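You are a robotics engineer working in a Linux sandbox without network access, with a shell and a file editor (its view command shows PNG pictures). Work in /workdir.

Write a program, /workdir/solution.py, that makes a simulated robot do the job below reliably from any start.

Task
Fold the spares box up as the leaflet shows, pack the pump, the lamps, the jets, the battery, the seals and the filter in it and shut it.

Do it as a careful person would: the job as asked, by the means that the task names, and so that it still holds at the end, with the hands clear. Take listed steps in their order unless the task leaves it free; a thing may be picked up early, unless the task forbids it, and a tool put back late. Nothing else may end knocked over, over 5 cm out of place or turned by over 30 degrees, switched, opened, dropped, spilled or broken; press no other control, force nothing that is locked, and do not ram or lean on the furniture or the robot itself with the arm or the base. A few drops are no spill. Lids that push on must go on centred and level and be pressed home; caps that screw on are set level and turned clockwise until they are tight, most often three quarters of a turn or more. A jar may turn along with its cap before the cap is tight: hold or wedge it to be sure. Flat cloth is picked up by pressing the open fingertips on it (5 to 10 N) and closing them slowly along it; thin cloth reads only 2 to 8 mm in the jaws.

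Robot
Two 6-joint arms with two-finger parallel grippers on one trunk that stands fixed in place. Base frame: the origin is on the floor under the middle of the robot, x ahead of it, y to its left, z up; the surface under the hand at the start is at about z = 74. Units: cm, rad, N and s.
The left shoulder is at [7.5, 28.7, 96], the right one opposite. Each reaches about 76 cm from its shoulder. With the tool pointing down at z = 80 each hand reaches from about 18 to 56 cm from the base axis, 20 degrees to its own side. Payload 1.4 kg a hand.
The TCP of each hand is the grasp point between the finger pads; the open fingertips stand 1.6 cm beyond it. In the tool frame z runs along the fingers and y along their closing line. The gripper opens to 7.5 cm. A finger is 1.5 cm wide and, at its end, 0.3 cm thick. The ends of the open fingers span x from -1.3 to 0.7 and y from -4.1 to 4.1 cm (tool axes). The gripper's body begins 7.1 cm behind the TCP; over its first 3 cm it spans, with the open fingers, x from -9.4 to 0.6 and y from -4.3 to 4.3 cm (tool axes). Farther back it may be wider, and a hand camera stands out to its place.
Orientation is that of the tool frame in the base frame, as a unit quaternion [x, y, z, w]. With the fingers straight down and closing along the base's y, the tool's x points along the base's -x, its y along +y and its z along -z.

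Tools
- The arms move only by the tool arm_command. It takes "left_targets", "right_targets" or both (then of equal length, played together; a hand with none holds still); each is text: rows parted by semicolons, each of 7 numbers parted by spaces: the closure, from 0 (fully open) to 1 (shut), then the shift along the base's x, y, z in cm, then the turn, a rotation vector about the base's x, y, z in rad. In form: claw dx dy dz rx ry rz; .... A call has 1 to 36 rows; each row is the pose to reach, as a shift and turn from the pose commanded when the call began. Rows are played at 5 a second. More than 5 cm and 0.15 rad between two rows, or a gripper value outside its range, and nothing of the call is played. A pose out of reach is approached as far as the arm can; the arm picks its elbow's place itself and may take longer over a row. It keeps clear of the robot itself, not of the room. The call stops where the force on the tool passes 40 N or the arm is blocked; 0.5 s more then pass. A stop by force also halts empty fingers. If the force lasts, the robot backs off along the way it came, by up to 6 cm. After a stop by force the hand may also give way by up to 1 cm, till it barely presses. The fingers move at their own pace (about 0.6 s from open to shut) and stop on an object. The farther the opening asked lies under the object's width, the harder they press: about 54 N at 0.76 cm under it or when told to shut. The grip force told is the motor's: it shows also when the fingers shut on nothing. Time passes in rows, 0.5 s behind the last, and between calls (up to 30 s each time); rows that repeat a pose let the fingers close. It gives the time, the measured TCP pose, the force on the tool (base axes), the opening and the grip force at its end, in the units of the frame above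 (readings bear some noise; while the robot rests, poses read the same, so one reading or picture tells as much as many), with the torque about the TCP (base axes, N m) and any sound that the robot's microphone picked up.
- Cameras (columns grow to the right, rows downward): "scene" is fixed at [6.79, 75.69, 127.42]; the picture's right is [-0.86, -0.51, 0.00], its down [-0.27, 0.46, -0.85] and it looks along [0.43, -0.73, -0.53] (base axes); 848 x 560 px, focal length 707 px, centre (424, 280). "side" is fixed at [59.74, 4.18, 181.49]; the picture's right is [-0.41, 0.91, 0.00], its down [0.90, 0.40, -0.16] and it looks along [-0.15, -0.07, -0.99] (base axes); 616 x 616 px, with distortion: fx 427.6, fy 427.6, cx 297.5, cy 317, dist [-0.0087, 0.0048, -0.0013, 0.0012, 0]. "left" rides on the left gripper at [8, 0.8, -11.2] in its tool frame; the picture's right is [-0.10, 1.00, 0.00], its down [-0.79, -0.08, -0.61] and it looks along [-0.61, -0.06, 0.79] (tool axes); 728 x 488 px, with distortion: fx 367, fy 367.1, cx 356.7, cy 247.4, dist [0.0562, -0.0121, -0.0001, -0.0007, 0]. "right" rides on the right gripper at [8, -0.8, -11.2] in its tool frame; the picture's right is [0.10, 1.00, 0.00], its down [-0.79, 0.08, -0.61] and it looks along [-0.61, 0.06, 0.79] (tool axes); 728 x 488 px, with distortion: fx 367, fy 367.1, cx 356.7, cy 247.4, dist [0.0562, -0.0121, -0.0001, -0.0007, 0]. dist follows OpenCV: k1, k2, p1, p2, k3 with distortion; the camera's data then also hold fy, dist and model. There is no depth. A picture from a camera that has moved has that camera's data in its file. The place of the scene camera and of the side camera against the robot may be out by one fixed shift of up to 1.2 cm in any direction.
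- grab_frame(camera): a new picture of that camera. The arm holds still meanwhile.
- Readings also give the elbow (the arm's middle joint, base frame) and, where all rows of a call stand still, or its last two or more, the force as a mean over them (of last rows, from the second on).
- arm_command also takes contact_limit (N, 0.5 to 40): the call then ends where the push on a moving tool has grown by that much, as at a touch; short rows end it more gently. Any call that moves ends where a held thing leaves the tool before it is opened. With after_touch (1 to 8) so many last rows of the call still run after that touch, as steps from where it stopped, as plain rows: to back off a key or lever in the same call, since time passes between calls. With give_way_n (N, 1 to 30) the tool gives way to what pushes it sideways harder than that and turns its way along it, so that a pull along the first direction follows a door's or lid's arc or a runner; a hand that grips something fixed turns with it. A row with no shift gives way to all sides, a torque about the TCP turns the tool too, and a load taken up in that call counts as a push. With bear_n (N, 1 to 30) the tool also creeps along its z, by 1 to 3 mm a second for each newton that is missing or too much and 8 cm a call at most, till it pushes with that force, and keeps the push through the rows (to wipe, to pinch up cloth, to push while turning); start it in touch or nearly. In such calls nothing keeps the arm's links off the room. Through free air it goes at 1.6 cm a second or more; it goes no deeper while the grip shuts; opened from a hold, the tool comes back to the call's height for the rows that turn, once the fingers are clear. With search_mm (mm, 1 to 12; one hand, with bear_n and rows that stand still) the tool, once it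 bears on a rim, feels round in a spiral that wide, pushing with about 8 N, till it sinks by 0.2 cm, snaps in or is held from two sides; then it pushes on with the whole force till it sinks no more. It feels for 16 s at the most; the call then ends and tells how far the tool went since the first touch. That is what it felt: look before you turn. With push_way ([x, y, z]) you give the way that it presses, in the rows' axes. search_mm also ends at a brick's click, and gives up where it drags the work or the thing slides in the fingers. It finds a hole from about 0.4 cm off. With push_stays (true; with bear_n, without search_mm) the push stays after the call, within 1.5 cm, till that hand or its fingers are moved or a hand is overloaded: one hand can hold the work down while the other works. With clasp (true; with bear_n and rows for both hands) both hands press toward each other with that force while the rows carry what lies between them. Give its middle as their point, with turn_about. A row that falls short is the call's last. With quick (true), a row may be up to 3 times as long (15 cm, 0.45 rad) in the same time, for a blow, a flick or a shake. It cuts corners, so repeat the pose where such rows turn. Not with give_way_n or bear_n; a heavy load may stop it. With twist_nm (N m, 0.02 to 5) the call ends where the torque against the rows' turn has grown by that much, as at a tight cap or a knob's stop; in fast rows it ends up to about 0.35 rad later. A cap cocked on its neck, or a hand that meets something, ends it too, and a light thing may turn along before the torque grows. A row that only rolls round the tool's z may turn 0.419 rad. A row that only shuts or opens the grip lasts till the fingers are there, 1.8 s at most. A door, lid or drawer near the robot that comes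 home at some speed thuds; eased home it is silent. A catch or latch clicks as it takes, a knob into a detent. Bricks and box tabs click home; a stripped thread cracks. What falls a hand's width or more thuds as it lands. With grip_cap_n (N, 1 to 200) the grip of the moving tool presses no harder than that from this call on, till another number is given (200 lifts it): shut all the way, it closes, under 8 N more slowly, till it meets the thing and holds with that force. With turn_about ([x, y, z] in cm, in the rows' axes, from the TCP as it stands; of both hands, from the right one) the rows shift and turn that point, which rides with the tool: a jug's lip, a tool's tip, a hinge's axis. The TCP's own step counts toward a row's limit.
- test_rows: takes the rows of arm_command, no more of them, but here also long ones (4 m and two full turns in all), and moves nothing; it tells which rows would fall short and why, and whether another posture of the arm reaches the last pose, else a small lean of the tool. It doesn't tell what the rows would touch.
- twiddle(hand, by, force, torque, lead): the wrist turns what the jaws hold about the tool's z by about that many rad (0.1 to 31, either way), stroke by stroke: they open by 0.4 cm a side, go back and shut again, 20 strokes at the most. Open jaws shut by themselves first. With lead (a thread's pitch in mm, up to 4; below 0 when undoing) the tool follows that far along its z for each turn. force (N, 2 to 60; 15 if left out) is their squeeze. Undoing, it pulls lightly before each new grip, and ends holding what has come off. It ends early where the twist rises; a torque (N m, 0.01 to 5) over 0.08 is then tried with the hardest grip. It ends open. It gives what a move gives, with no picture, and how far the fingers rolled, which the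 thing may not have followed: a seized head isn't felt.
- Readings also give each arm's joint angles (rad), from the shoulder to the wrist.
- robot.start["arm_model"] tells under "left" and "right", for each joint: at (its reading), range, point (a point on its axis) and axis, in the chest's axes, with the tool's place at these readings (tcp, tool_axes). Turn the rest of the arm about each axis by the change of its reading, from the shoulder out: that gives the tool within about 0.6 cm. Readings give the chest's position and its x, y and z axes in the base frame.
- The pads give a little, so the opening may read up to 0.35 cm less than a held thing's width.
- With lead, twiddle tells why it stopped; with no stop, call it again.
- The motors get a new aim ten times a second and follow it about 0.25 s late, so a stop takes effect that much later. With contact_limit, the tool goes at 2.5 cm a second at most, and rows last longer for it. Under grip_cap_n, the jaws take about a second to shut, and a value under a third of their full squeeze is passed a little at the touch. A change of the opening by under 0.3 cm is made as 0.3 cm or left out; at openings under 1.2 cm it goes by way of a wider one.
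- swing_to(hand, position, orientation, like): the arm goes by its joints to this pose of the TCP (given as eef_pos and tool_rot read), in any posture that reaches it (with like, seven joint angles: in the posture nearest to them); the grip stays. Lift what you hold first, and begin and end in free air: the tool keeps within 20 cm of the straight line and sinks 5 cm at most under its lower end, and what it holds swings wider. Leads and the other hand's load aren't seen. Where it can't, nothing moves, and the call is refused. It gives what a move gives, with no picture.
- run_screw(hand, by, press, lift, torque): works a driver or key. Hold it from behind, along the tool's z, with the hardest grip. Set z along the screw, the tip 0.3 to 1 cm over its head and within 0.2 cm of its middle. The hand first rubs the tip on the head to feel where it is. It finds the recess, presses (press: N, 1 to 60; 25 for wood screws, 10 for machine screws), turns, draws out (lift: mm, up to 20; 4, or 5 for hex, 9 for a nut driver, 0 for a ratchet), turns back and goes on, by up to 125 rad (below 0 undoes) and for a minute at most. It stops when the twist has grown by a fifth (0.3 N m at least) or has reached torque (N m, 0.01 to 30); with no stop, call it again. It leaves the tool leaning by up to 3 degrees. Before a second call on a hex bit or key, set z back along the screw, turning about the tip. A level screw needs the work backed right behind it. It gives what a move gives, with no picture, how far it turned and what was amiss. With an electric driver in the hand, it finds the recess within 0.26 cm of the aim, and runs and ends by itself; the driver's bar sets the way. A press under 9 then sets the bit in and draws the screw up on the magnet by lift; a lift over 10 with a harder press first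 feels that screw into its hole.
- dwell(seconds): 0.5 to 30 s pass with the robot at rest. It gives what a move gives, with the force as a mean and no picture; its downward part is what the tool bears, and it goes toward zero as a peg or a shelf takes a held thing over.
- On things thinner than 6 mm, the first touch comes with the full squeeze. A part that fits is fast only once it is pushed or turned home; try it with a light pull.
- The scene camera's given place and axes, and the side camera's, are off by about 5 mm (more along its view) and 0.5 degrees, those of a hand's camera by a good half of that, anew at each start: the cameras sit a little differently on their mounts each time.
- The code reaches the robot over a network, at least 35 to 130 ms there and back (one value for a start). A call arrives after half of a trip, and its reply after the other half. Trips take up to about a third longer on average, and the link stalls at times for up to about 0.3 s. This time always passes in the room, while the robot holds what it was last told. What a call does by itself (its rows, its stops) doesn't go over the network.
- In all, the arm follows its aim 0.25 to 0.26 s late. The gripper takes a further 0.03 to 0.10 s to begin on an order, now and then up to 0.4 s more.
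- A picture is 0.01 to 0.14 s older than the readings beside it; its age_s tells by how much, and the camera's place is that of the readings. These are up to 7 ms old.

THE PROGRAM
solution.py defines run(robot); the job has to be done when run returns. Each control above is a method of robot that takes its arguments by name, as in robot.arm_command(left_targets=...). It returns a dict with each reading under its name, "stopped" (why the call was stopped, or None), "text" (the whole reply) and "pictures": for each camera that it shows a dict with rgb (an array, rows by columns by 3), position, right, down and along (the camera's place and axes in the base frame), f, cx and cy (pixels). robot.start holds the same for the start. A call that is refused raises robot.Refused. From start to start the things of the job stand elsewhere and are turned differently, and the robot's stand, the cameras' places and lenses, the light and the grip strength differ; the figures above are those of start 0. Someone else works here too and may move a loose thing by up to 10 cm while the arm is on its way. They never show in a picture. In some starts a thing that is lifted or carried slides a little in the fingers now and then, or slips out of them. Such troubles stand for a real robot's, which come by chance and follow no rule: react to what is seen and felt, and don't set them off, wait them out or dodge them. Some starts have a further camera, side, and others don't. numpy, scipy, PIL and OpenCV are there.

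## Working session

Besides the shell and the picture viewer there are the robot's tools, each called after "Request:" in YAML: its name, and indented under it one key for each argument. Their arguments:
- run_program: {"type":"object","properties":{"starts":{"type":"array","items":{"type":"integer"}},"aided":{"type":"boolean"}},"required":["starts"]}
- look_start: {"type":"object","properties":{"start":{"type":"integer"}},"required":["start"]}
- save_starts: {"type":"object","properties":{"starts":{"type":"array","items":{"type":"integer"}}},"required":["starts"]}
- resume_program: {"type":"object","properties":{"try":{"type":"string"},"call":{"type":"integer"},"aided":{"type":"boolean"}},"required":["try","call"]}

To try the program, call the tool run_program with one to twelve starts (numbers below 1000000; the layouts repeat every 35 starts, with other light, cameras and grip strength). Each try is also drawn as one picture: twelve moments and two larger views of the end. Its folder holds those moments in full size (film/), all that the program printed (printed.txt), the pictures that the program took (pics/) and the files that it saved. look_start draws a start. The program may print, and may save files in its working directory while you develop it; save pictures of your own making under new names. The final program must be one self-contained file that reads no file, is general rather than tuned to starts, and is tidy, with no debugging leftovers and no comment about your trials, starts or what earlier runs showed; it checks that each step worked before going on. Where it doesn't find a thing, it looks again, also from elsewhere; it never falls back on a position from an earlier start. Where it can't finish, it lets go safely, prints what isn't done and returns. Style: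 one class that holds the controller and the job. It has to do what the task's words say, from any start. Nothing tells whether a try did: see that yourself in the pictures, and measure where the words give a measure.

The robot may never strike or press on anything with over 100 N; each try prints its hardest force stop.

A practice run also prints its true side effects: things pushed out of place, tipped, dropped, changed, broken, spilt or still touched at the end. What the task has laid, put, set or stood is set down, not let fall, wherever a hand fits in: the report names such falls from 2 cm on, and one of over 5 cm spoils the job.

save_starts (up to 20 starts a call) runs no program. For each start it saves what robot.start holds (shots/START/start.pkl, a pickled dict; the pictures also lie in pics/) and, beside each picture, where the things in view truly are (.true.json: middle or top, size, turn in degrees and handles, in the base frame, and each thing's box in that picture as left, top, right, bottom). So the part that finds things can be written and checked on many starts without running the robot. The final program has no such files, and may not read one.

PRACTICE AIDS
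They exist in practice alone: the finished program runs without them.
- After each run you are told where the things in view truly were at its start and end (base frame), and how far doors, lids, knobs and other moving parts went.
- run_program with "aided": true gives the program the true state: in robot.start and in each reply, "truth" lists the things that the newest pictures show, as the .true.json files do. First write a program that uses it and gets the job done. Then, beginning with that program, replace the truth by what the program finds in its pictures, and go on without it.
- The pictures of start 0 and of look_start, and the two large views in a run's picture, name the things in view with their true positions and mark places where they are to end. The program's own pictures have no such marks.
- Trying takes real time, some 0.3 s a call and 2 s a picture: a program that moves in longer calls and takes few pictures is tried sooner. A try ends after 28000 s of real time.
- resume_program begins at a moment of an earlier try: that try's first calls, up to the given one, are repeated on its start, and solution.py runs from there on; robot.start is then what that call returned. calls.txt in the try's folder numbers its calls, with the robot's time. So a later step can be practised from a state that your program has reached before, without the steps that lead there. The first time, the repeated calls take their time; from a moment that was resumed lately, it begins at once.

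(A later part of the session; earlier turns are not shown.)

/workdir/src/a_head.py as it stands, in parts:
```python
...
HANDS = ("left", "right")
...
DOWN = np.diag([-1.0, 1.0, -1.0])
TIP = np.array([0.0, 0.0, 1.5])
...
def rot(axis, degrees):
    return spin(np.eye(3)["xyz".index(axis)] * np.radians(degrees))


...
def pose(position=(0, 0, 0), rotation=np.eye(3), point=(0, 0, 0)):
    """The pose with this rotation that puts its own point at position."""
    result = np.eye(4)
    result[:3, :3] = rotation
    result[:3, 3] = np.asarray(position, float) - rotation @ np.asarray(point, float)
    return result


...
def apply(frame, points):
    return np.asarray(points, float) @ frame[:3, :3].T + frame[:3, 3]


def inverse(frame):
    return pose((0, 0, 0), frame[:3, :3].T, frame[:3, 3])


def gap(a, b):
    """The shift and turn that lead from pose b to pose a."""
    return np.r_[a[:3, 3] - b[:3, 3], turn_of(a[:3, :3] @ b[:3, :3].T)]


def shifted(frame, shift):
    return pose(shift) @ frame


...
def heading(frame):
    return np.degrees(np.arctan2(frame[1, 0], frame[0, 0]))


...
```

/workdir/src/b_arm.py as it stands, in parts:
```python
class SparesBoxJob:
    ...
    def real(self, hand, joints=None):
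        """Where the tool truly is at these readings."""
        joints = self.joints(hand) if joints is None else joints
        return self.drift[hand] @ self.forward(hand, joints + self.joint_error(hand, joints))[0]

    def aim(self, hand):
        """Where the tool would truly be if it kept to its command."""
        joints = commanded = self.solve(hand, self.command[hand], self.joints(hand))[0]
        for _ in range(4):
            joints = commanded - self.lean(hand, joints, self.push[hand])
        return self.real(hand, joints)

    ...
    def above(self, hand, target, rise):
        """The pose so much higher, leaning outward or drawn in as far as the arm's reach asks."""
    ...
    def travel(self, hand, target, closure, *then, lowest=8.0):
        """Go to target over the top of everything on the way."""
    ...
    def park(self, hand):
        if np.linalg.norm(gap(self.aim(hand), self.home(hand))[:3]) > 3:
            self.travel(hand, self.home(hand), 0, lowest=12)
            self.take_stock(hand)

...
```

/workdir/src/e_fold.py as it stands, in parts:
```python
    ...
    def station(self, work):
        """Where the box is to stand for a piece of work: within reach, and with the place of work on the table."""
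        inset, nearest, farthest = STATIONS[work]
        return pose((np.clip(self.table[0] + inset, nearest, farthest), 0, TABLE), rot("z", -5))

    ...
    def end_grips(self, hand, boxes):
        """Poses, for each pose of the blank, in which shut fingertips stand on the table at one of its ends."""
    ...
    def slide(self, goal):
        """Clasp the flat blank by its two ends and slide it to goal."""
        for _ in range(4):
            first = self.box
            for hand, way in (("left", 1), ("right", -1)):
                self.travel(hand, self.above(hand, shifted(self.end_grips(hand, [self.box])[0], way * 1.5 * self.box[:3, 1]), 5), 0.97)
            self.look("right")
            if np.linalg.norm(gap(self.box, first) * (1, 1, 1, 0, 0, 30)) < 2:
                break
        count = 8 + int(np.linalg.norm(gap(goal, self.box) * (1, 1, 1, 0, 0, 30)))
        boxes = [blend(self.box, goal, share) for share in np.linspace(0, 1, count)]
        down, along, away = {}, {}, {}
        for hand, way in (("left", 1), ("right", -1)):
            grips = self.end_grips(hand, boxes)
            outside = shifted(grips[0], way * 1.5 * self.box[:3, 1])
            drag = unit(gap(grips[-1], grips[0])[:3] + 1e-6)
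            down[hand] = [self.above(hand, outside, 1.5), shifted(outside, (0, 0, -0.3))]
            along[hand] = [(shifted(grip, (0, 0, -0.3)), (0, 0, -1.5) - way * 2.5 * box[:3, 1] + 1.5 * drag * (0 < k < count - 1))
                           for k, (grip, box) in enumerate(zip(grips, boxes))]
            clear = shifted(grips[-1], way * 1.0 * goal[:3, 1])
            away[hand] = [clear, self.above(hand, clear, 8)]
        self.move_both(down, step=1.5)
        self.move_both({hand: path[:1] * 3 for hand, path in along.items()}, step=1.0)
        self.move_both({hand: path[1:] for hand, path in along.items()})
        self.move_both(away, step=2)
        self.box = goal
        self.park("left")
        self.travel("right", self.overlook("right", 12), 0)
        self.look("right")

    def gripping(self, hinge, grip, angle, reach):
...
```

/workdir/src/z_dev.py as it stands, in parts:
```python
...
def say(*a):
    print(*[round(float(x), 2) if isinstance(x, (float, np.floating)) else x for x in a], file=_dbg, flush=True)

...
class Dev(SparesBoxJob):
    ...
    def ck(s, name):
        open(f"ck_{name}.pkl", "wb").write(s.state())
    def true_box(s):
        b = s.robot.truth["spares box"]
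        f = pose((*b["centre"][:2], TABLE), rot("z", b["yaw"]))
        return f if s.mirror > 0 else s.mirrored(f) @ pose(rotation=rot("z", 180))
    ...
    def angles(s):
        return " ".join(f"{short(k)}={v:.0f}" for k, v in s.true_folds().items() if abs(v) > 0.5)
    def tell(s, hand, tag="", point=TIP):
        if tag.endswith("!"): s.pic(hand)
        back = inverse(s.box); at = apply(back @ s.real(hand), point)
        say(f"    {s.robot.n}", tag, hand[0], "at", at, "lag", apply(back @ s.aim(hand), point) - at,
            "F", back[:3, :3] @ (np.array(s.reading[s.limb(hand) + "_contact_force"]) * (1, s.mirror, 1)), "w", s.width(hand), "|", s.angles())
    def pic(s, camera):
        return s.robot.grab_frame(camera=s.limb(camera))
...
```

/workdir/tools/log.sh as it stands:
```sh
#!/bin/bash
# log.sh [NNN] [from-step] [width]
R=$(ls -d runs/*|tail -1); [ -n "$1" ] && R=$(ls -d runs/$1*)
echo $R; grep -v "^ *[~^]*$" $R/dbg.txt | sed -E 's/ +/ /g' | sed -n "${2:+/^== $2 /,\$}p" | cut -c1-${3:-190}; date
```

Request:
resume_program:
  try: "runs/076_start10"
  call: 65
  aided: true

```text
start 10: the program ran to its end; ended at 581 s after 282 calls; force stops 0; side effects: spares box lid is still touched; picture: runs/077_start10/film.png
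truly, at the start (base frame, cm): spares box middle [34.9, 1.3, 74.1], turned -9.0 degrees; pump middle [64.8, 42.1, 75.0], turned -92.0 degrees; spares box inside top [34.9, 1.5, 74.3], turned -9.0 degrees; lamps middle [21.8, 36.0, 74.8], turned 100.0 degrees; jets middle [48.6, 41.2, 74.9], turned -56.0 degrees; battery middle [47.7, -23.5, 75.0], turned -49.0 degrees; seals middle [22.6, -26.4, 74.8], turned 124.0 degrees; filter middle [32.2, -39.1, 75.0], turned -131.0 degrees; spares box left back ear middle [23.9, 13.9, 74.1], turned to 0.0 degrees (shut 90.0, open 0.0); spares box back wall middle [36.5, 12.0, 74.1], turned to -0.0 degrees (shut 90.0, open 0.0); spares box left lid wing middle [26.5, 24.3, 74.1], turned to 0.0 degrees (shut 90.0, open 0.0); spares box lid middle [38.1, 22.2, 74.1], turned to 0.0 degrees (shut 90.0, open 0.0); spares box left side middle [22.2, 3.3, 74.1], turned to 0.0 degrees (shut 90.0, open 0.0); spares box lid flap middle [39.6, 32.0, 74.1], turned to 0.0 degrees (shut 90.0, open 0.0); spares box right back ear middle [49.2, 10.0, 74.1], turned to 0.0 degrees (shut 90.0, open 0.0); spares box right lid wing middle [49.7, 20.8, 74.1], turned to 0.0 degrees (shut 90.0, open 0.0)
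truly, at the end (base frame, cm): spares box middle [39.1, 0.2, 74.2], turned -5.0 degrees; pump middle [64.8, 42.1, 75.0], turned -92.0 degrees; spares box inside top [39.1, 0.3, 74.3], turned -5.0 degrees; lamps middle [27.4, 43.7, 74.8], turned 124.0 degrees; jets middle [48.6, 41.2, 74.9], turned -56.0 degrees; battery middle [42.8, -31.2, 75.0], turned -2.0 degrees; seals middle [22.6, -26.4, 74.8], turned 124.0 degrees; filter middle [32.2, -39.1, 75.0], turned -131.0 degrees; spares box lid middle [40.9, 21.2, 74.1], turned to 0.0 degrees (shut 90.0, open 0.0); spares box back wall middle [40.0, 10.9, 74.1], turned to -0.0 degrees (shut 90.0, open 0.0); spares box left front ear middle [30.7, -7.0, 77.2], turned to 88.8 degrees (shut 90.0, open 0.0); spares box left lid wing middle [29.3, 22.6, 74.2], turned to 0.3 degrees (shut 90.0, open 0.0); spares box left side middle [28.5, 1.1, 76.8], turned to 80.9 degrees (shut 90.0, open 0.0); spares box right lid wing middle [52.7, 20.5, 74.2], turned to 0.1 degrees (shut 90.0, open 0.0); spares box left back ear middle [29.5, 11.8, 76.8], turned to -0.7 degrees (shut 90.0, open 0.0); spares box right back ear middle [50.5, 9.9, 76.8], turned to 0.0 degrees (shut 90.0, open 0.0)
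truly, parts that move: spares box left back ear turns from 90 (shut) to 0 (open) degrees: 0 at the start, -6.5 to 0.3 on the way, -0.7 at the end; spares box back wall turns from 90 (shut) to 0 (open) degrees: -0 at the start, -2.8 to 0.6 on the way, -0 at the end; spares box left lid wing turns from 90 (shut) to 0 (open) degrees: 0 at the start, 0 to 0.3 on the way, 0.3 at the end; spares box lid turns from 90 (shut) to 0 (open) degrees: 0 at the start, 0 to 2.5 on the way, 0 at the end; spares box left side turns from 90 (shut) to 0 (open) degrees: 0 at the start, 0 to 138.3 on the way, 80.9 at the end; spares box lid flap turns from 90 (shut) to 0 (open) degrees: 0 at the start, 0 to 0 on the way, 0 at the end; spares box right back ear turns from 90 (shut) to 0 (open) degrees: 0 at the start, -8.4 to 0.1 on the way, 0 at the end; spares box right lid wing turns from 90 (shut) to 0 (open) degrees: 0 at the start, 0 to 0.1 on the way, 0.1 at the end
```

```bash
cd /workdir && tools/log.sh
```

```text
runs/077_start10
== 1 making room on the table call 65 t 0
 67 see lamps(21.4,36.2) m0.06 e(-0.4,0.2,-2)
 plan lamps left lean 32 span 5.6 open 7.5 goal [27. 43.7] 
 78 see lamps(27.0,43.8) m0.10 e(-0.4,0.1,-1)
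== 2 the right side call 78 t 105
 78 t=105 pry right S+ far side
 78 t=105 slide
 80 look r (34.7,1.0,-9) sh 0.84/223 dr -0.0,-0.1,0.0 err -0.2,-0.3,0.1 
 88 look r (35.7,1.0,-8) sh 0.90/351 dr 0.0,-0.1,-0.1 err -0.2,-0.3,-0.1 
 90 t=124 slide
 92 look r (35.7,1.0,-8) sh 0.85/242 dr -0.1,-0.1,0.0 err -0.2,-0.3,-0.1 
 100 look r (36.4,0.8,-8) sh 0.90/354 dr 0.0,-0.1,-0.1 err -0.2,-0.3,-0.0 
 102 t=143 slide
 104 look r (36.4,0.8,-8) sh 0.87/254 dr -0.0,-0.0,-0.0 err -0.2,-0.3,-0.0 
 112 look r (37.0,0.5,-8) sh 0.90/357 dr 0.0,0.0,-0.1 err -0.2,-0.3,0.1 
 114 t=162 slide
 116 look r (37.0,0.5,-8) sh 0.87/258 dr -0.0,-0.0,0.0 err -0.2,-0.3,0.1 
 124 look r (37.2,0.0,-8) sh 0.90/360 dr 0.0,-0.1,-0.0 err -0.2,-0.3,-0.7 
 126 t=180 slide
 128 look r (37.2,0.0,-8) sh 0.86/260 dr -0.0,-0.1,0.0 err -0.2,-0.3,-0.7 
 136 look r (37.4,0.3,-7) sh 0.90/360 dr 0.0,-0.0,-0.0 err -0.2,-0.3,-0.2 
 139 look r (37.4,0.4,-7) sh 0.89/341 dr -0.2,-0.1,-0.0 err -0.2,-0.2,-0.2 
 149 look r (37.6,0.3,-7) sh 0.88/336 dr -0.2,-0.1,-0.0 err -0.2,-0.2,0.1 S+=-0(0) 
 151 t=219 pry right S+ far side
 158 look r (37.8,0.2,-7) sh 0.89/339 dr -0.2,-0.1,-0.1 err -0.2,-0.2,-0.6 S+=4(5) 
 160 t=236 pry right S+ far side
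 170 look r (37.8,0.2,-7) sh 0.89/333 dr -0.2,-0.1,-0.0 err -0.2,-0.2,-0.6 S+=24(24) 
 172 t=255 pry right S+ far side
 179 look r (37.8,0.2,-7) sh 0.87/320 dr -0.3,-0.0,-0.0 err -0.2,-0.2,-0.5 S+=42(40) 
 181 t=272 crease right S+ far side
 189 look r (37.1,0.4,-7) sh 0.89/336 dr -0.2,-0.1,-0.2 err -0.2,-0.2,-0.4 S+=69(69) 
 191 t=292 crease right S+ far side
 191 t=292 carry
 197 look r (38.6,0.1,-5) sh 0.90/361 dr -0.3,-0.1,-0.0 err -0.2,-0.2,0.0 
 207 look r (38.4,0.1,-5) sh 0.89/328 dr -0.2,0.1,-0.2 err -0.2,-0.2,-0.2 S+=80(80) 
 209 t=320 crease right S+ far side
 ! stopped 214 crease<raise_flap<exp stopped in row 19 (right hand): the held thing left the tool; the commanded pose is now the measured one
 216 look r (37.2,0.1,-7) sh 0.87/312 dr -0.1,0.0,-0.2 err -0.3,-0.2,-0.4 S+=80(81) 
 218 t=340 crease right S+ far side
 224 look r (37.1,0.1,-8) sh 0.87/314 dr -0.2,-0.0,-0.1 err -0.3,-0.2,-0.5 S+=82(82) 
== 3 the right front ear call 226 t 358
 226 t=358 carry
 231 look r (38.7,-0.2,-5) sh 0.89/319 dr -0.3,-0.0,-0.1 err -0.2,-0.2,-0.3 
 234 look l (38.7,-0.2,-5) sh 0.85/268 dr 0.0,0.1,0.0 err -0.2,-0.2,-0.3 
 239 look r (38.7,-0.2,-5) sh 0.95/259 dr -0.2,0.1,-0.1 err -0.2,-0.2,-0.3 
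 246 look r (38.7,-0.2,-5) sh 0.94/251 dr 0.1,-0.1,-0.1 err -0.2,-0.2,-0.3 F+=96(89) 
== 4 the left side call 248 t 390
 248 t=390 pry right S- near side
 250 look r (38.7,-0.2,-5) sh 0.88/317 dr -0.1,-0.0,-0.2 err -0.2,-0.2,-0.3 F+=94(89) 
 261 look r (38.6,-0.1,-5) sh 0.89/306 dr 0.1,0.0,0.0 err -0.2,-0.1,-0.4 S-=20(21) 
 263 t=416 pry right S- near side
 271 look r (38.4,-0.2,-6) sh 0.89/307 dr 0.1,0.1,0.1 err -0.3,-0.2,0.2 S-=27(28) 
 273 t=434 pry right S- near side
 282 look r (38.3,-0.2,-6) sh 0.87/274 dr 0.1,0.0,0.1 err -0.3,-0.1,0.0 S-=36(35) 
 284 t=453 crease right S- near side
 290 look r (38.6,-0.2,-6) sh 0.80/282 dr 0.1,0.0,-0.1 err -0.3,-0.2,0.2 S-=74(73) 
 292 t=472 crease right S- near side
 298 look r (38.7,-0.2,-6) sh 0.76/253 dr 0.1,0.1,-0.1 err -0.3,-0.2,-0.7 S-=71(70) 
 300 t=490 crease right S- near side
 308 look r (38.7,-0.1,-6) sh 0.77/296 dr 0.1,0.0,-0.1 err -0.3,-0.1,-0.6 S-=80(79) 
 310 t=510 crease right S- near side
 317 look r (38.7,-0.1,-6) sh 0.80/306 dr 0.2,0.0,-0.1 err -0.2,-0.1,-0.6 S-=81(80) 
 319 t=529 crease right S- near side
 327 look r (38.7,-0.1,-5) sh 0.81/306 dr 0.1,0.1,-0.0 err -0.3,-0.2,-0.4 S-=81(81) 
== 5 the left front ear call 329 t 548
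 330 look l (38.8,-0.2,-5) sh 0.84/278 dr 0.1,-0.0,0.0 err -0.2,-0.3,-0.3 
 338 look r (38.8,-0.2,-5) sh 0.90/266 dr -0.2,-0.2,0.1 err -0.2,-0.3,-0.3 
 345 look r (38.9,-0.1,-5) sh 0.91/282 dr 0.0,0.1,0.0 err -0.2,-0.3,-0.1 F-=83(89) 
== 6 end call 347 t 581
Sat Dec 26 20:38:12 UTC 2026
```

```bash
cd /workdir && grep -v "^ *[~^]*$" runs/041*/dbg.txt | sed -E 's/[A-Za-z+-]+\?=-?[0-9]+ ?//g; s/ +/ /g; s/lag \[[^]]*\] //' | cut -c1-150 | head -50; grep -n "def raise_flap" -A16 runs/041*/solution.py;  grep -v "^ *[~^]*$" runs/055*/dbg.txt | sed -E 's/[A-Za-z+-]+\?=-?[0-9]+ ?//g; s/ +/ /g; s/lag \[[^]]*\] //' | cut -c1-150 | head -40
```

```text
71 t=109.8 look r at [10.38 -4.28 7.15] F [ 0.91 1.44 -0.4 ] w 5.28 g 0.0 | S+=86 F+=-10 B+=-10 | ([32.4, 2.2, 74.2], -8.0, 0) 
72 t=109.8 look r at [10.38 -4.28 7.15] F [ 0.91 1.44 -0.4 ] w 5.28 g 0.0 | S+=86 F+=-10 B+=-10 | ([32.4, 2.2, 74.2], -8.0, 0) 
== checkpoint side1 call 72 t 109.8
ear plan 1 -9.5 152.0
76 t=117.7 pinch r at [ 10.9 -12.44 3.19] F [ 0.88 0.22 -0.1 ] w 0.21 g 60.1 | F+=-10 bk=-1 | ([32.4, 2.2, 74.2], -8.0, 0) 
79 t=127.2 top r at [ 7.86 -3.54 3.35] F [ 0.05 3.34 -0.8 ] w 0.21 g 59.9 | S+=90 F+=151 B+=-10 lid=3 bk=-4 | ([32.4, 2.2, 74.3], -8.0, 1) 
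81 t=131.2 look r at [ 5.45 -7.96 8.31] F [-0.66 0.41 -0.8 ] w 3.69 g 0.0 | S+=87 F+=87 lid=1 bk=-1 | ([32.4, 2.2, 74.2], -8.0, 0) 
88 t=144.3 look r at [10.65 -4.41 8.07] F [2.86 2.95 0.3 ] w 5.25 g 0.1 | S+=87 F+=87 B+=-10 | ([38.0, -0.6, 74.2], -5.0, 0) 
pry 42.0 0.0
92 t=152.7 r18 r at [-11.63 -4.12 1.16] F [-1.18 0.9 17.1 ] w 5.1 g 0.2 | F+=86 F-=1 S-=5 | ([38.0, -0.6, 74.1], -5.0, 0) 
94 t=155.4 look r at [-12.42 -4.32 7.34] F [ 0.85 -0.53 -1.1 ] w 7.49 g 0.1 | F+=86 F-=1 S-=5 | ([38.0, -0.6, 74.1], -5.0, 0) 
pry 42.0 0.0
98 t=162.1 r18 r at [-11.38 -4.16 1.1 ] F [-0.73 -0.86 18.8 ] w 4.89 g 0.0 | F+=86 S-=6 | ([38.0, -0.6, 74.1], -5.0, 0) 
100 t=164.9 look r at [-12.12 -4.31 7.34] F [ 0.61 1.06 -0.7 ] w 7.49 g 0.0 | F+=86 S-=6 | ([38.0, -0.6, 74.1], -5.0, 0) 
pry 42.0 0.0
104 t=171.0 r18 r at [-12.01 -4.05 1.33] F [-1.2 1.2 17.6] w 5.82 g 2.1 | F+=86 S-=23 | ([38.2, -0.6, 74.1], -5.0, 0) 
106 t=173.8 look r at [-12.51 -4.17 7.2 ] F [ 0.59 1.35 -0.2 ] w 7.49 g 0.1 | F+=86 S-=11 | ([38.3, -0.5, 74.1], -5.0, 0) 
pry 42.0 0.0
 ! stopped 110 stopped in row 4 (right hand): the force on the tool passed its limit at 40 N (the readings are from after the stop); the commanded pos
110 t=180.1 r18 r at [-12.23 -4.27 1.62] F [-0.75 0.54 0.7 ] w 6.11 g 0.1 | F+=86 S-=10 | ([38.4, -0.5, 74.1], -5.0, 0) STOP
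112 t=182.6 look r at [-12. -3.85 6.32] F [ 0.9 2.38 -0.9 ] w 7.49 g 0.1 | F+=86 S-=10 | ([38.4, -0.5, 74.1], -5.0, 0) 
pry 42.0 0.0
116 t=189.0 r18 r at [-11.76 -3.92 1.33] F [-1.88 -0.36 19.8 ] w 6.47 g 6.8 | F+=86 S-=35 | ([38.3, -0.5, 74.1], -5.0, 0) 
119 t=193.4 rolled r at [-11.17 -3.84 2.1 ] F [-2.5 -0.11 16.9 ] w 4.86 g 10.5 | F+=86 S-=53 | ([39.0, -0.4, 74.1], -4.0, 0) 
121 t=196.9 look r at [-12.77 -3.84 7.34] F [ 0.68 0.35 -1.1 ] w 7.49 g 0.2 | F+=86 S-=25 | ([39.0, -0.4, 74.1], -4.0, 0) 
pry 40.0 0.0
125 t=203.1 r18 r at [-11.54 -3.61 1.3 ] F [-0.51 1.67 18.8 ] w 5.72 g 3.5 | F+=86 S-=52 | ([39.0, -0.4, 74.1], -4.0, 0) 
128 t=207.5 rolled r at [-11.29 -3.57 1.91] F [-4.12 0.23 17.8 ] w 4.37 g 8.2 | F+=86 S-=71 | ([39.3, -0.3, 74.1], -4.0, 0) 
130 t=210.9 look r at [-11.81 -4.34 7.2 ] F [ 1.24 0.98 -0.9 ] w 7.46 g 0.0 | F+=86 S-=37 | ([39.3, -0.3, 74.1], -4.0, 0) 
pry 38.0 0.0
134 t=217.1 r18 r at [-10.15 -3.76 1.01] F [-1.73 0.39 18.3 ] w 4.63 g 0.9 | F+=86 S-=79 | ([39.2, -0.3, 74.1], -4.0, 0) 
136 t=219.9 look r at [-10.93 -4.08 7.21] F [ 0.24 -0.59 0.7 ] w 7.46 g 0.0 | F+=86 S-=40 | ([39.2, -0.3, 74.1], -4.0, 0) 
pry 38.0 0.0
140 t=226.0 r18 r at [-10.02 -3.83 0.97] F [-1.79 -0.22 20. ] w 4.65 g 0.5 | F+=86 S-=81 | ([39.1, -0.3, 74.1], -4.0, 0) 
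142 t=228.8 look r at [-10.69 -3.94 7.21] F [-0.77 -0.45 0.3 ] w 7.49 g 0.0 | F+=86 S-=41 | ([39.1, -0.3, 74.1], -4.0, 0) 
bend 148.0 35.0
147 t=239.2 top r at [-5.91 -3.24 3.28] F [3.21 0.01 6. ] w 0.18 g 60.2 | S+=86 F+=86 F-=-11 S-=141 B-=-11 | ([40.0, 0.0, 74.2], -4.0, 0) 
 roll short [ 2.22 -4.71 1.53]
149 t=243.7 look r at [-9.72 -4.07 8.2 ] F [-0.17 -0.41 -0.6 ] w 5.25 g 0.0 | F+=86 fr=1 F-=-1 S-=81 B-=-1 | ([38.5, -0.1, 74.1], -4.0, 0) 
bend 148.0 35.0
154 t=253.3 top r at [-7.72 -3.85 2.22] F [-2.87 -0.59 1.8 ] w 0.21 g 60.2 | F+=86 F-=-14 S-=143 B-=-14 | ([38.8, 0.2, 74.3], -4.0, 1) 
 roll short [ 0.08 -3.21 -1.27]
156 t=257.4 look r at [-10.38 -4.4 8.05] F [ 0.03 0.81 -0.4 ] w 5.3 g 0.0 | F+=86 fr=1 F-=-1 S-=84 B-=-1 | ([38.9, 0.0, 74.2], -5.0, 0) 
bend 148.0 35.0
161 t=267.0 top r at [-7.75 -3.81 2.16] F [-2.58 -0.32 1.7 ] w 0.21 g 59.8 | F+=86 F-=-16 S-=144 B-=-16 | ([39.1, 0.0, 74.2], -5.0, 0) 
 roll short [ 0.12 -2.71 -1.07]
163 t=271.5 look r at [-10.15 -4.07 8.32] F [-1.64 -0.67 -0.9 ] w 5.28 g 0.0 | F+=86 F-=-4 S-=85 B-=-4 | ([39.2, -0.2, 74.2], -6.0, 0) 
== checkpoint side-1 call 163 t 271.5
ear plan -1 26.4 152.0
167 t=283.7 pinch r at [ -8.42 -10.93 3.65] F [ 1.35 -0.47 0.8 ] w 0.21 g 59.9 | F-=26 S-=89 | ([39.3, -0.2, 74.2], -5.0, 1) 
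800:    def raise_flap(self, hand, name, along, wanted, top):
801-        """Work a flap until it stands at the wanted angle by itself."""
802-        for _ in range(12):
803-            self.look(hand)
804-            angle, hinge = self.folds[name], self.hinge(name, along)
805-            if angle >= wanted:
806-                return
807-            if angle < 40:
808-                self.pry(hand, hinge, self.edge(name, hinge, along))
809-            else:
810-                self.bend(hand, hinge, angle, top)
811-        raise Unfinished(f"the {name} doesn't stay up")
812-
813-    def tilt(self, hand, top):
814-        """Pitch the box by a side, so that the table bends the flat front wall up."""
815-        crease = self.hinge("front", 0)
816-        swings = [crease @ pose((0, 0, 0), rot("y", a)) @ inverse(crease) for a in np.linspace(0, top, 5)]
 ! stopped 299 stopped in row 5 (left hand): the arm was blocked (hand on something outside); the commanded pose is now the measured one
('wing', 1) foot 0.1 cap 14 P 22 from 1: [b/-4 th1 w4.32 g17 F21] [0/-0 th4 w4.32 g16 F20] [5/5 th10 w4.29 g15 F20] [10/10 th14 w4.26 g14 F19] [16/15 
 ! stopped 320 stopped in row 5 (left hand): the arm was blocked; the commanded pose is now the measured one
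('wing', 1) foot 0.1 cap 14 P 22 from 11: [b/-3 th11 w4.21 g16 F22] [0/-0 th14 w4.21 g15 F19] [5/5 th20 w4.19 g15 F21] [10/10 th24 w4.19 g13 F20] [16/
 ! stopped 339 stopped in row 5 (left hand): the arm was blocked (hand on something outside); the commanded pose is now the measured one
('wing', 1) foot 0.1 cap 14 P 22 from 20: [b/-3 th20 w4.11 g15 F23] [0/0 th24 w4.11 g13 F22] [5/5 th29 w4.08 g12 F17] [10/10 th34 w4.06 g10 F20] [16/1
flap foot 0.1 cap 14 P 22 from 0: [b/-3 th0 w4.13 g9 F23] [0/-0 th2 w4.16 g9 F21] [5/5 th7 w4.13 g9 F20] [10/9 th12 w4.13 g9 F20] [16/15 th18 w4.13 g9
flap foot 0.1 cap 14 P 22 from 19: [b/-3 th15 w4.08 g16 F22] [0/0 th18 w4.08 g16 F22] [5/5 th23 w4.08 g16 F19] [10/10 th28 w4.06 g15 F21] [16/16 th34 
flap foot 0.1 cap 14 P 22 from 29: [b/-3 th26 w3.82 g15 F22] [0/-0 th32 w3.72 g9 F22] [5/4 th61 w2.44 g6 F18] [10/7 th88 w0.68 g4 F15] [16/13 th100 w0
('wing', -1) foot -0.2 cap 14 P 22 from 1: [b/-3 th0 w4.21 g15 F23] [0/1 th4 w4.19 g15 F21] [5/5 th8 w4.19 g14 F20] [10/10 th13 w4.19 g14 F17] [16/16 
('wing', -1) foot -0.2 cap 14 P 22 from 19: [b/-3 th19 w4.13 g15 F21] [0/0 th22 w4.11 g14 F20] [5/5 th28 w4.11 g13 F20] [10/10 th33 w4.08 g11 F21] [16
('wing', -1) foot -0.2 cap 14 P 22 from 32: [b/-5 th66 w1.61 g5 F20] [0/-2 th87 w0.26 g16 F20] [5/4 th93 w0.26 g16 F18] [10/9 th98 w0.26 g15 F20] [16/
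== checkpoint end call 479 t 622.6
```

```bash
cd /workdir && cat > exp/y1.py <<'EOF'
class Exp(Dev):
    def move_both(s,paths,**o):
        r=super().move_both(paths,**o)
        s.pic('scene')
        for h in paths: s.tell(h,'both')
        say(s.true_box()[:2,3],heading(s.true_box()))
        return r
    def exp(s):
        s.slide(pose((40,-2,74),rot('z',-3)))
EOF
python3 tools/build.py exp/y1.py 077:2
```

```text
resume runs/077_start10 call 78
1968 lines
```

Request:
resume_program:
  try: "runs/077_start10"
  call: 78
  aided: true

```text
start 10: the program ran to its end; ended at 125 s after 16 calls; force stops 0; side effects: none; picture: runs/078_start10/film.png
truly, at the start (base frame, cm): spares box middle [34.9, 1.3, 74.1], turned -9.0 degrees; pump middle [64.8, 42.1, 75.0], turned -92.0 degrees; spares box inside top [34.9, 1.5, 74.3], turned -9.0 degrees; lamps middle [21.8, 36.0, 74.8], turned 100.0 degrees; jets middle [48.6, 41.2, 74.9], turned -56.0 degrees; battery middle [47.7, -23.5, 75.0], turned -49.0 degrees; seals middle [22.6, -26.4, 74.8], turned 124.0 degrees; filter middle [32.2, -39.1, 75.0], turned -131.0 degrees; spares box left back ear middle [23.9, 13.9, 74.1], turned to 0.0 degrees (shut 90.0, open 0.0); spares box back wall middle [36.5, 12.0, 74.1], turned to -0.0 degrees (shut 90.0, open 0.0); spares box left lid wing middle [26.5, 24.3, 74.1], turned to 0.0 degrees (shut 90.0, open 0.0); spares box lid middle [38.1, 22.2, 74.1], turned to 0.0 degrees (shut 90.0, open 0.0); spares box left side middle [22.2, 3.3, 74.1], turned to 0.0 degrees (shut 90.0, open 0.0); spares box lid flap middle [39.6, 32.0, 74.1], turned to 0.0 degrees (shut 90.0, open 0.0); spares box right back ear middle [49.2, 10.0, 74.1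], turned to 0.0 degrees (shut 90.0, open 0.0); spares box right lid wing middle [49.7, 20.8, 74.1], turned to 0.0 degrees (shut 90.0, open 0.0)
truly, at the end (base frame, cm): spares box middle [37.0, -0.6, 74.1], turned -7.0 degrees; pump middle [64.8, 42.1, 75.0], turned -92.0 degrees; spares box inside top [37.0, -0.4, 74.3], turned -7.0 degrees; lamps middle [27.4, 43.7, 74.8], turned 124.0 degrees; jets middle [48.6, 41.2, 74.9], turned -56.0 degrees; battery middle [42.8, -31.2, 75.0], turned -2.0 degrees; seals middle [22.6, -26.4, 74.8], turned 124.0 degrees; filter middle [32.2, -39.1, 75.0], turned -131.0 degrees; spares box front wall middle [35.6, -11.4, 74.2], turned to 0.0 degrees (shut 90.0, open 0.0); spares box wall top middle [35.3, -14.3, 74.2], turned to -0.0 degrees (shut 90.0, open 0.0); spares box inner wall middle [34.9, -17.2, 74.2], turned to -0.0 degrees (shut 90.0, open 0.0); spares box right front ear middle [48.4, -12.9, 74.2], turned to 0.0 degrees (shut 90.0, open 0.0); spares box right side middle [49.7, -2.2, 74.2], turned to 0.0 degrees (shut 90.0, open 0.0); spares box left front ear middle [22.9, -9.7, 74.2], turned to 0.0 degrees (shut 90.0, open 0.0); spares box left side middle [24.2, 1.0, 74.2], turned to 0.0 degrees (shut 90.0, open 0.0); spares box back wall middle [38.3, 10.1, 74.1], turned to -0.0 degrees (shut 90.0, open 0.0)
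truly, parts that move: spares box left back ear turns from 90 (shut) to 0 (open) degrees: 0 at the start, 0 to 0 on the way, 0 at the end; spares box back wall turns from 90 (shut) to 0 (open) degrees: -0 at the start, -0 to -0 on the way, -0 at the end; spares box left lid wing turns from 90 (shut) to 0 (open) degrees: 0 at the start, 0 to 0 on the way, 0 at the end; spares box lid turns from 90 (shut) to 0 (open) degrees: 0 at the start, 0 to 0 on the way, 0 at the end; spares box left side turns from 90 (shut) to 0 (open) degrees: 0 at the start, 0 to 0 on the way, 0 at the end; spares box lid flap turns from 90 (shut) to 0 (open) degrees: 0 at the start, 0 to 0 on the way, -0 at the end; spares box right back ear turns from 90 (shut) to 0 (open) degrees: 0 at the start, 0 to 0 on the way, 0 at the end; spares box right lid wing turns from 90 (shut) to 0 (open) degrees: 0 at the start, 0 to 0 on the way, 0 at the end
```

```bash
cd /workdir && tools/log.sh; ls runs/078*/pics
```

```text
runs/078_start10
 78 t=0 slide
 80 look r (34.7,1.1,-9) sh 0.85/225 dr 0.0,-0.1,0.0 err -0.2,-0.2,0.1 
 84 both l at [ 0.72 35.13 0.21] lag [-0.14 -0.13 -0.31] F [0.81 0.02 0.9 ] w 0.31 | 
 84 both r at [ 0.68 -20.98 0.22] lag [-0.11 0.03 -0.32] F [-0.7 -1.32 8.7 ] w 0.34 | 
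[34.9 1.3] -9.0
 86 both l at [ 0.93 33.84 0.2 ] lag [-0.36 -0.34 -0.29] F [0.32 2.48 3.4 ] w 0.34 | 
 86 both r at [ 0.65 -19.25 0.25] lag [-0.08 -0.2 -0.34] F [-0.9 -3.28 2.7 ] w 0.31 | 
[34.9 1.5] -9.0
 88 both l at [ 2.37 31.96 0.17] lag [ 0.49 -0.79 -0.27] F [-0.7 3.84 3.6 ] w 0.29 | 
 88 both r at [ 5.23 -21.12 0.14] lag [ 3.08 -0.38 -0.24] F [-4.58 -2.44 4.1 ] w 0.34 | 
[36.9 -0.6] -7.0
 90 both l at [ 2.56 32.41 7.73] lag [ 0.2 -0.24 0.47] F [-2.55 -0.5 -0.8 ] w 0.31 | 
 90 both r at [ 8.24 -22.44 7.86] lag [ 0.17 -0.06 0.35] F [-0.69 0.5 -0.4 ] w 0.34 | 
[37. -0.6] -7.0
 92 look r (36.8,-0.9,-7) sh 0.90/356 dr 0.0,-0.1,-0.1 err -0.2,-0.3,-0.2 
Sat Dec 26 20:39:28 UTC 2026
096_left.json
096_left.png
100_right.json
100_right.png
101_scene.json
101_scene.png
103_scene.json
103_scene.png
105_scene.json
105_scene.png
107_scene.json
107_scene.png
109_scene.json
109_scene.png
112_right.json
112_right.png
113_scene.json
113_scene.png
```

```bash
cd /workdir && python3 - <<'EOF'
p='/workdir/src/e_fold.py';t=open(p).read()
a=t.index("        down, along, away = {}, {}, {}");b=t.index("        self.box = goal\n        self.park(\"left\")")
t=t[:a]+'''        down, along, away = {}, {}, {}
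        for hand, way in (("left", 1), ("right", -1)):
            grips = self.end_grips(hand, boxes)
            outside = shifted(grips[0], way * 1.5 * self.box[:3, 1])
            drag = np.clip(gap(grips[-1], grips[0])[:3], -2, 2)
            down[hand] = [self.above(hand, outside, 1.5), shifted(outside, (0, 0, -0.2))]
            along[hand] = [(shifted(grip, (0, 0, -0.2)), (0, 0, -1.5) - way * 5 * box[:3, 1] + drag * (k > 0))
                           for k, (grip, box) in enumerate(zip(grips, boxes))]
            clear = shifted(grips[-1], way * 1.0 * goal[:3, 1])
            away[hand] = [clear, self.above(hand, clear, 8)]
        self.move_both(down, step=1.5)
        self.move_both({hand: path[:1] for hand, path in along.items()}, step=1.0)
        self.move_both({hand: path[1:] for hand, path in along.items()})
        for _ in range(2):
            short = {hand: gap(along[hand][-1][0], self.real(hand))[:3] @ goal[:3, 0] for hand in HANDS}
            if max(map(abs, short.values())) > 0.6:
                self.move_both({hand: [(shifted(self.aim(hand), short[hand] * goal[:3, 0]), self.push[hand])] for hand in HANDS}, step=1)
        self.move_both(away, step=2)
'''+t[b:]
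open(p,'w').write(t)
EOF
cat > exp/y1.py <<'EOF'
class Exp(Dev):
    def move_both(s,paths,**o):
        r=super().move_both(paths,**o)
        s.pic('scene')
        for h in paths: s.tell(h,'both')
        say(s.true_box()[:2,3],heading(s.true_box()))
        return r
    def exp(s):
        s.slide(pose((45,-6,74),rot('z',15)))
        s.slide(s.station('far side'))
        s.ck('slid')
EOF
python3 tools/build.py exp/y1.py 077:2
```

```text
resume runs/077_start10 call 78
1974 lines
```

Request:
resume_program:
  try: "runs/077_start10"
  call: 78
  aided: true

```text
start 10: the program ran to its end; ended at 147 s after 36 calls; force stops 0; side effects: none; picture: runs/079_start10/film.png
truly, at the start (base frame, cm): spares box middle [34.9, 1.3, 74.1], turned -9.0 degrees; pump middle [64.8, 42.1, 75.0], turned -92.0 degrees; spares box inside top [34.9, 1.5, 74.3], turned -9.0 degrees; lamps middle [21.8, 36.0, 74.8], turned 100.0 degrees; jets middle [48.6, 41.2, 74.9], turned -56.0 degrees; battery middle [47.7, -23.5, 75.0], turned -49.0 degrees; seals middle [22.6, -26.4, 74.8], turned 124.0 degrees; filter middle [32.2, -39.1, 75.0], turned -131.0 degrees; spares box left back ear middle [23.9, 13.9, 74.1], turned to 0.0 degrees (shut 90.0, open 0.0); spares box back wall middle [36.5, 12.0, 74.1], turned to -0.0 degrees (shut 90.0, open 0.0); spares box left lid wing middle [26.5, 24.3, 74.1], turned to 0.0 degrees (shut 90.0, open 0.0); spares box lid middle [38.1, 22.2, 74.1], turned to 0.0 degrees (shut 90.0, open 0.0); spares box left side middle [22.2, 3.3, 74.1], turned to 0.0 degrees (shut 90.0, open 0.0); spares box lid flap middle [39.6, 32.0, 74.1], turned to 0.0 degrees (shut 90.0, open 0.0); spares box right back ear middle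 [49.2, 10.0, 74.1], turned to 0.0 degrees (shut 90.0, open 0.0); spares box right lid wing middle [49.7, 20.8, 74.1], turned to 0.0 degrees (shut 90.0, open 0.0)
truly, at the end (base frame, cm): spares box middle [38.1, -9.0, 74.2], turned 2.0 degrees; pump middle [64.8, 42.1, 75.0], turned -92.0 degrees; spares box inside top [38.1, -8.9, 74.3], turned 2.0 degrees; lamps middle [27.4, 43.7, 74.8], turned 124.0 degrees; jets middle [48.6, 41.2, 74.9], turned -56.0 degrees; battery middle [42.9, -29.2, 75.3], turned 0.0 degrees; seals middle [22.6, -26.4, 74.8], turned 124.0 degrees; filter middle [32.2, -39.1, 75.0], turned -131.0 degrees; spares box back wall middle [37.7, 1.8, 74.2], turned to -0.0 degrees (shut 90.0, open 0.0); spares box front wall middle [38.5, -19.9, 74.2], turned to 0.0 degrees (shut 90.0, open 0.0); spares box left side middle [25.3, -9.5, 74.2], turned to 0.1 degrees (shut 90.0, open 0.0); spares box right side middle [50.9, -8.6, 74.2], turned to 0.1 degrees (shut 90.0, open 0.0); spares box wall top middle [38.6, -22.8, 74.2], turned to 0.1 degrees (shut 90.0, open 0.0); spares box left back ear middle [24.9, 1.2, 74.2], turned to 0.1 degrees (shut 90.0, open 0.0); spares box right back ear middle [50.5, 2.2, 74.2], turned to 0.2 degrees (shut 90.0, open 0.0); spares box left front ear middle [25.7, -20.3, 74.2], turned to 0.0 degrees (shut 90.0, open 0.0)
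truly, parts that move: spares box left back ear turns from 90 (shut) to 0 (open) degrees: 0 at the start, 0 to 0.1 on the way, 0.1 at the end; spares box back wall turns from 90 (shut) to 0 (open) degrees: -0 at the start, -0 to -0 on the way, -0 at the end; spares box left lid wing turns from 90 (shut) to 0 (open) degrees: 0 at the start, 0 to 0 on the way, 0 at the end; spares box lid turns from 90 (shut) to 0 (open) degrees: 0 at the start, 0 to 0 on the way, 0 at the end; spares box left side turns from 90 (shut) to 0 (open) degrees: 0 at the start, 0 to 0.1 on the way, 0.1 at the end; spares box lid flap turns from 90 (shut) to 0 (open) degrees: 0 at the start, -0.1 to 0 on the way, -0 at the end; spares box right back ear turns from 90 (shut) to 0 (open) degrees: 0 at the start, 0 to 0.2 on the way, 0.2 at the end; spares box right lid wing turns from 90 (shut) to 0 (open) degrees: 0 at the start, 0 to 0.1 on the way, 0.1 at the end
```

```bash
cd /workdir && tools/log.sh
```

```text
runs/079_start10
 78 t=0 slide
 80 look r (34.7,1.0,-9) sh 0.85/225 dr -0.0,-0.1,0.0 err -0.2,-0.3,0.1 
 84 both l at [ 0.79 35.18 0.28] lag [-0.22 -0.18 -0.28] F [-0.44 0.23 -0.3 ] w 0.31 | 
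 84 both r at [ 0.68 -20.89 0.15] lag [-0.1 -0.06 -0.15] F [ 0.33 -0.15 2.4 ] w 0.34 | 
[34.9 1.3] -9.0
 86 both l at [ 0.69 33.61 0.15] lag [-0.11 -0.11 -0.15] F [-0.04 4.75 2.9 ] w 0.26 | 
 86 both r at [ 0.9 -19.02 0.21] lag [-0.32 -0.43 -0.21] F [-0.72 -6.39 2. ] w 0.31 | 
[34.9 1.5] -9.0
 88 both l at [-1.35 23.79 0.22] lag [-0.41 1.71 -0.21] F [0.4 3.91 2.7 ] w 0.34 | 
 88 both r at [ 18.81 -21.22 0.26] lag [ 0.88 -1.69 -0.26] F [-3.68 -1.08 1.9 ] w 0.34 | 
[38. -8.6] 3.0
 90 both l at [-2.27 26.29 8.03] lag [0.1 0.13 0.17] F [-0.91 0.67 -0.8 ] w 0.31 | 
 90 both r at [ 19.98 -23.83 7.62] lag [0.13 0.02 0.58] F [ 0.54 -0.22 0. ] w 0.34 | 
[38. -8.6] 3.0
 92 look r (37.7,-8.8,2) sh 0.91/363 dr 0.1,-0.1,-0.0 err -0.3,-0.2,-0.6 
 94 t=126 slide
 96 look r (37.8,-8.9,2) sh 0.86/244 dr -0.1,0.1,0.1 err -0.2,-0.3,-0.6 
 100 both l at [ 0.57 34.99 0.15] lag [ 0.01 0.01 -0.15] F [-0.1 0.1 2.5] w 0.26 | 
 100 both r at [ 0.77 -21.04 1.99] lag [-0.19 0.09 -1.99] F [-2.07 0.79 15.2 ] w 0.36 | 
[38. -8.6] 3.0
 102 both l at [ 0.72 32.79 0.21] lag [-0.15 0.71 -0.21] F [-1.53 4.07 3.4 ] w 0.26 | 
 102 both r at [ 0.53 -17.85 0.53] lag [ 0.05 -1.6 -0.53] F [ 1.22 -2.05 4.7 ] w 0.39 | 
[38. -9.3] 3.0
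 104 both l at [ 6.89 39.72 0.24] lag [-0.42 2.28 -0.23] F [ 0.37 -0.72 1.5 ] w 0.26 | 
 104 both r at [-0.25 -7.61 0.76] lag [-0.07 -2.9 -0.75] F [-0.26 -1.49 0.8 ] w 0.36 | 
[38.1 -8.9] 2.0
 106 both l at [ 6.92 39.76 0.27] lag [-1.11 2.33 -0.27] F [ 0.36 -1.02 1.6 ] w 0.26 | 
 106 both r at [-0.3 -7.57 0.65] lag [ 0.26 -2.98 -0.65] F [-1.86 -1.42 2.7 ] w 0.39 | 
[38.1 -8.9] 2.0
 108 both l at [ 6.91 39.85 0.26] lag [-1.76 2.33 -0.25] F [ 1.64 -1.37 2.2 ] w 0.26 | 
 108 both r at [-0.23 -7.59 0.68] lag [ 0.51 -3. -0.68] F [-0.76 -1.47 3.1 ] w 0.39 | 
[38.1 -8.8] 2.0
 110 both l at [ 6.55 42.73 7.8 ] lag [0.05 0.26 0.4 ] F [-0.82 -0.47 -0.5 ] w 0.26 | 
 110 both r at [ -0.62 -11.28 7.67] lag [ 0.17 -0.23 0.54] F [0.82 0.37 0.1 ] w 0.29 | 
[38.1 -9. ] 2.0
 112 look r (37.9,-9.3,2) sh 0.91/353 dr 0.1,-0.1,-0.0 err -0.2,-0.3,-0.1 
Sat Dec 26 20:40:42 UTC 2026
```

```bash
cd /workdir && cat > exp/y1.py <<'EOF'
class Exp(Dev):
    def trial(s,dx,F,pad):
        s.pic('scene');b0=s.true_box();s.box=shifted(b0,(-0.2,-0.25,0))
        boxes=[shifted(s.box,k/12*dx*s.box[:3,0]) for k in range(13)]
        down,along,away={},{},{}
        for hand,way in (("left",1),("right",-1)):
            y=33.2 if way>0 else -19.15
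            if pad: grips=[b@pose((0,y,0),rot('x',way*14)@rot('y',-10)@DOWN,TIP+(0.6,way*1.5,0.1)) for b in boxes]
            else: grips=s.end_grips(hand,boxes)
            outside=shifted(grips[0],way*1.2*s.box[:3,1])
            s.travel(hand,s.above(hand,outside,2),0.6 if pad else 0.97)
            drag=np.clip(gap(grips[-1],grips[0])[:3],-2,2)
            down[hand]=[shifted(outside,(0,0,-.2))]
            along[hand]=[(shifted(g,(0,0,-.2)),(0,0,-1.5)-way*F*b[:3,1]+drag*(k>0)) for k,(g,b) in enumerate(zip(grips,boxes))]
            clear=shifted(grips[-1],way*s.box[:3,1]);away[hand]=[clear,s.above(hand,clear,3)]
        s.move_both(down,step=1.5);s.move_both({h:p[:1] for h,p in along.items()},step=1)
        say('trial',dx,F,pad)
        for a,b in ((1,1),(1,5),(5,9),(9,13)):
            if b>a:s.move_both({h:p[a:b] for h,p in along.items()})
            s.pic('scene');tb=shifted(s.true_box(),(-.2,-.25,0))
            say('  box',apply(inverse(s.box),tb[:3,3])[:2],heading(tb),*[(h[0],apply(inverse(tb)@s.real(h),TIP),(s.box[:3,:3].T@s.reading[h+'_contact_force']).round(1)) for h in HANDS],s.angles())
        s.move_both(away,step=2)
    def exp(s):
        s.trial(8,5,False);s.trial(-6,8,False);s.trial(7,5,True);s.trial(-7,8,True)
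EOF
python3 tools/build.py exp/y1.py 077:2
```

```text
resume runs/077_start10 call 78
1987 lines
```

Request:
resume_program:
  try: "runs/077_start10"
  call: 78
  aided: true

```text
start 10: the program ran to its end; ended at 122 s after 15 calls; force stops 0; side effects: none; picture: runs/080_start10/film.png
truly, at the start (base frame, cm): spares box middle [34.9, 1.3, 74.1], turned -9.0 degrees; pump middle [64.8, 42.1, 75.0], turned -92.0 degrees; spares box inside top [34.9, 1.5, 74.3], turned -9.0 degrees; lamps middle [21.8, 36.0, 74.8], turned 100.0 degrees; jets middle [48.6, 41.2, 74.9], turned -56.0 degrees; battery middle [47.7, -23.5, 75.0], turned -49.0 degrees; seals middle [22.6, -26.4, 74.8], turned 124.0 degrees; filter middle [32.2, -39.1, 75.0], turned -131.0 degrees; spares box left back ear middle [23.9, 13.9, 74.1], turned to 0.0 degrees (shut 90.0, open 0.0); spares box back wall middle [36.5, 12.0, 74.1], turned to -0.0 degrees (shut 90.0, open 0.0); spares box left lid wing middle [26.5, 24.3, 74.1], turned to 0.0 degrees (shut 90.0, open 0.0); spares box lid middle [38.1, 22.2, 74.1], turned to 0.0 degrees (shut 90.0, open 0.0); spares box left side middle [22.2, 3.3, 74.1], turned to 0.0 degrees (shut 90.0, open 0.0); spares box lid flap middle [39.6, 32.0, 74.1], turned to 0.0 degrees (shut 90.0, open 0.0); spares box right back ear middle [49.2, 10.0, 74.1], turned to 0.0 degrees (shut 90.0, open 0.0); spares box right lid wing middle [49.7, 20.8, 74.1], turned to 0.0 degrees (shut 90.0, open 0.0)
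truly, at the end (base frame, cm): spares box middle [37.0, -1.9, 74.2], turned -15.0 degrees; pump middle [64.8, 42.1, 75.0], turned -92.0 degrees; spares box inside top [37.1, -1.8, 74.3], turned -15.0 degrees; lamps middle [27.4, 43.7, 74.8], turned 124.0 degrees; jets middle [48.6, 41.2, 74.9], turned -56.0 degrees; battery middle [42.8, -31.2, 75.0], turned -2.0 degrees; seals middle [22.6, -26.4, 74.8], turned 124.0 degrees; filter middle [32.2, -39.1, 75.0], turned -131.0 degrees; spares box lid flap middle [44.9, 28.1, 74.2], turned to -0.0 degrees (shut 90.0, open 0.0); spares box inner wall middle [32.8, -18.1, 74.2], turned to 0.1 degrees (shut 90.0, open 0.0); spares box wall top middle [33.6, -15.3, 74.2], turned to -0.0 degrees (shut 90.0, open 0.0); spares box right front ear middle [46.7, -15.6, 74.2], turned to 0.0 degrees (shut 90.0, open 0.0); spares box front wall middle [34.3, -12.4, 74.2], turned to -0.0 degrees (shut 90.0, open 0.0); spares box lid middle [42.4, 18.5, 74.2], turned to 0.0 degrees (shut 90.0, open 0.0); spares box right lid wing middle [53.8, 15.9, 74.2], turned to 0.0 degrees (shut 90.0, open 0.0); spares box left lid wing middle [31.1, 21.8, 74.2], turned to 0.0 degrees (shut 90.0, open 0.0)
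truly, parts that move: spares box left back ear turns from 90 (shut) to 0 (open) degrees: 0 at the start, 0 to 0 on the way, 0 at the end; spares box back wall turns from 90 (shut) to 0 (open) degrees: -0 at the start, -0 to -0 on the way, -0 at the end; spares box left lid wing turns from 90 (shut) to 0 (open) degrees: 0 at the start, 0 to 0 on the way, 0 at the end; spares box lid turns from 90 (shut) to 0 (open) degrees: 0 at the start, 0 to 0 on the way, 0 at the end; spares box left side turns from 90 (shut) to 0 (open) degrees: 0 at the start, 0 to 0 on the way, 0 at the end; spares box lid flap turns from 90 (shut) to 0 (open) degrees: 0 at the start, -0.1 to 0 on the way, -0 at the end; spares box right back ear turns from 90 (shut) to 0 (open) degrees: 0 at the start, 0 to 0 on the way, 0 at the end; spares box right lid wing turns from 90 (shut) to 0 (open) degrees: 0 at the start, 0 to 0 on the way, 0 at the end
rips
    raise Unfinished(f"the {hand} hand can't reach the end of the blank")
<run_path>.Unfinished: the right hand can't reach the end of the blank
```

```bash
cd /workdir && tools/log.sh | sed 's/array//g; s/[(),]//g'
```

```text
runs/080_start10
trial 8 5 False
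 box [-0.03 0.2 ] -9.0 'l' [ 0.8  33.49 0.23] [-0.2 5.9 5.5] 'r' [ 0.67 -19.26 0.25] [ 0.1 -4.3 2. ] 
 box [ 2.27 -0.25] -11.0 'l' [ 0.85 33.46 0.18] [-2.9 3.7 0.8] 'r' [ 2.13 -19.15 0.31] [-0.4 -5.5 0.5] 
 box [ 2.65 -2.01] -13.0 'l' [ 0.89 33.68 0.15] [-2.9 0.5 3.5] 'r' [ 6.4  -15.65 0.7 ] [-0.7 -1.2 0.3] 
 box [ 2.64 -2.62] -14.0 'l' [ 2.26 33.65 0.2 ] [-2.8 -0.  2.3] 'r' [ 9.45 -13.46 0.7 ] [-1.5 -0.5 1.2] 
Traceback most recent call last:
 File "solution.py" line 1982 in run
 s.exp
 File "solution.py" line 1977 in exp
 s.trial85False;s.trial-68False;s.trial75True;s.trial-78True
 File "solution.py" line 1962 in trial
 else: grips=s.end_gripshandboxes
 File "solution.py" line 1129 in end_grips
 raise Unfinishedf"the {hand} hand can't reach the end of the blank"
<run_path>.Unfinished: the right hand can't reach the end of the blank
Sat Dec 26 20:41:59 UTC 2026
```

```bash
cd /workdir && sed -i 's/def trial(s,dx,F,pad):/def trial(s,dx,F,pad,P=4):/; s/(0,0,-1.5)-way\*F/(0,0,-P)-way*F/; s/,-2,2)$/,-3.5,3.5)/; s/s.trial(8,5,False);.*/s.trial(8,5,False);s.trial(-6,6,False,6);s.trial(7,5,True);s.trial(-7,4,False,4)/' exp/y1.py && python3 tools/build.py exp/y1.py 077:2
```

```text
resume runs/077_start10 call 78
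1987 lines
```

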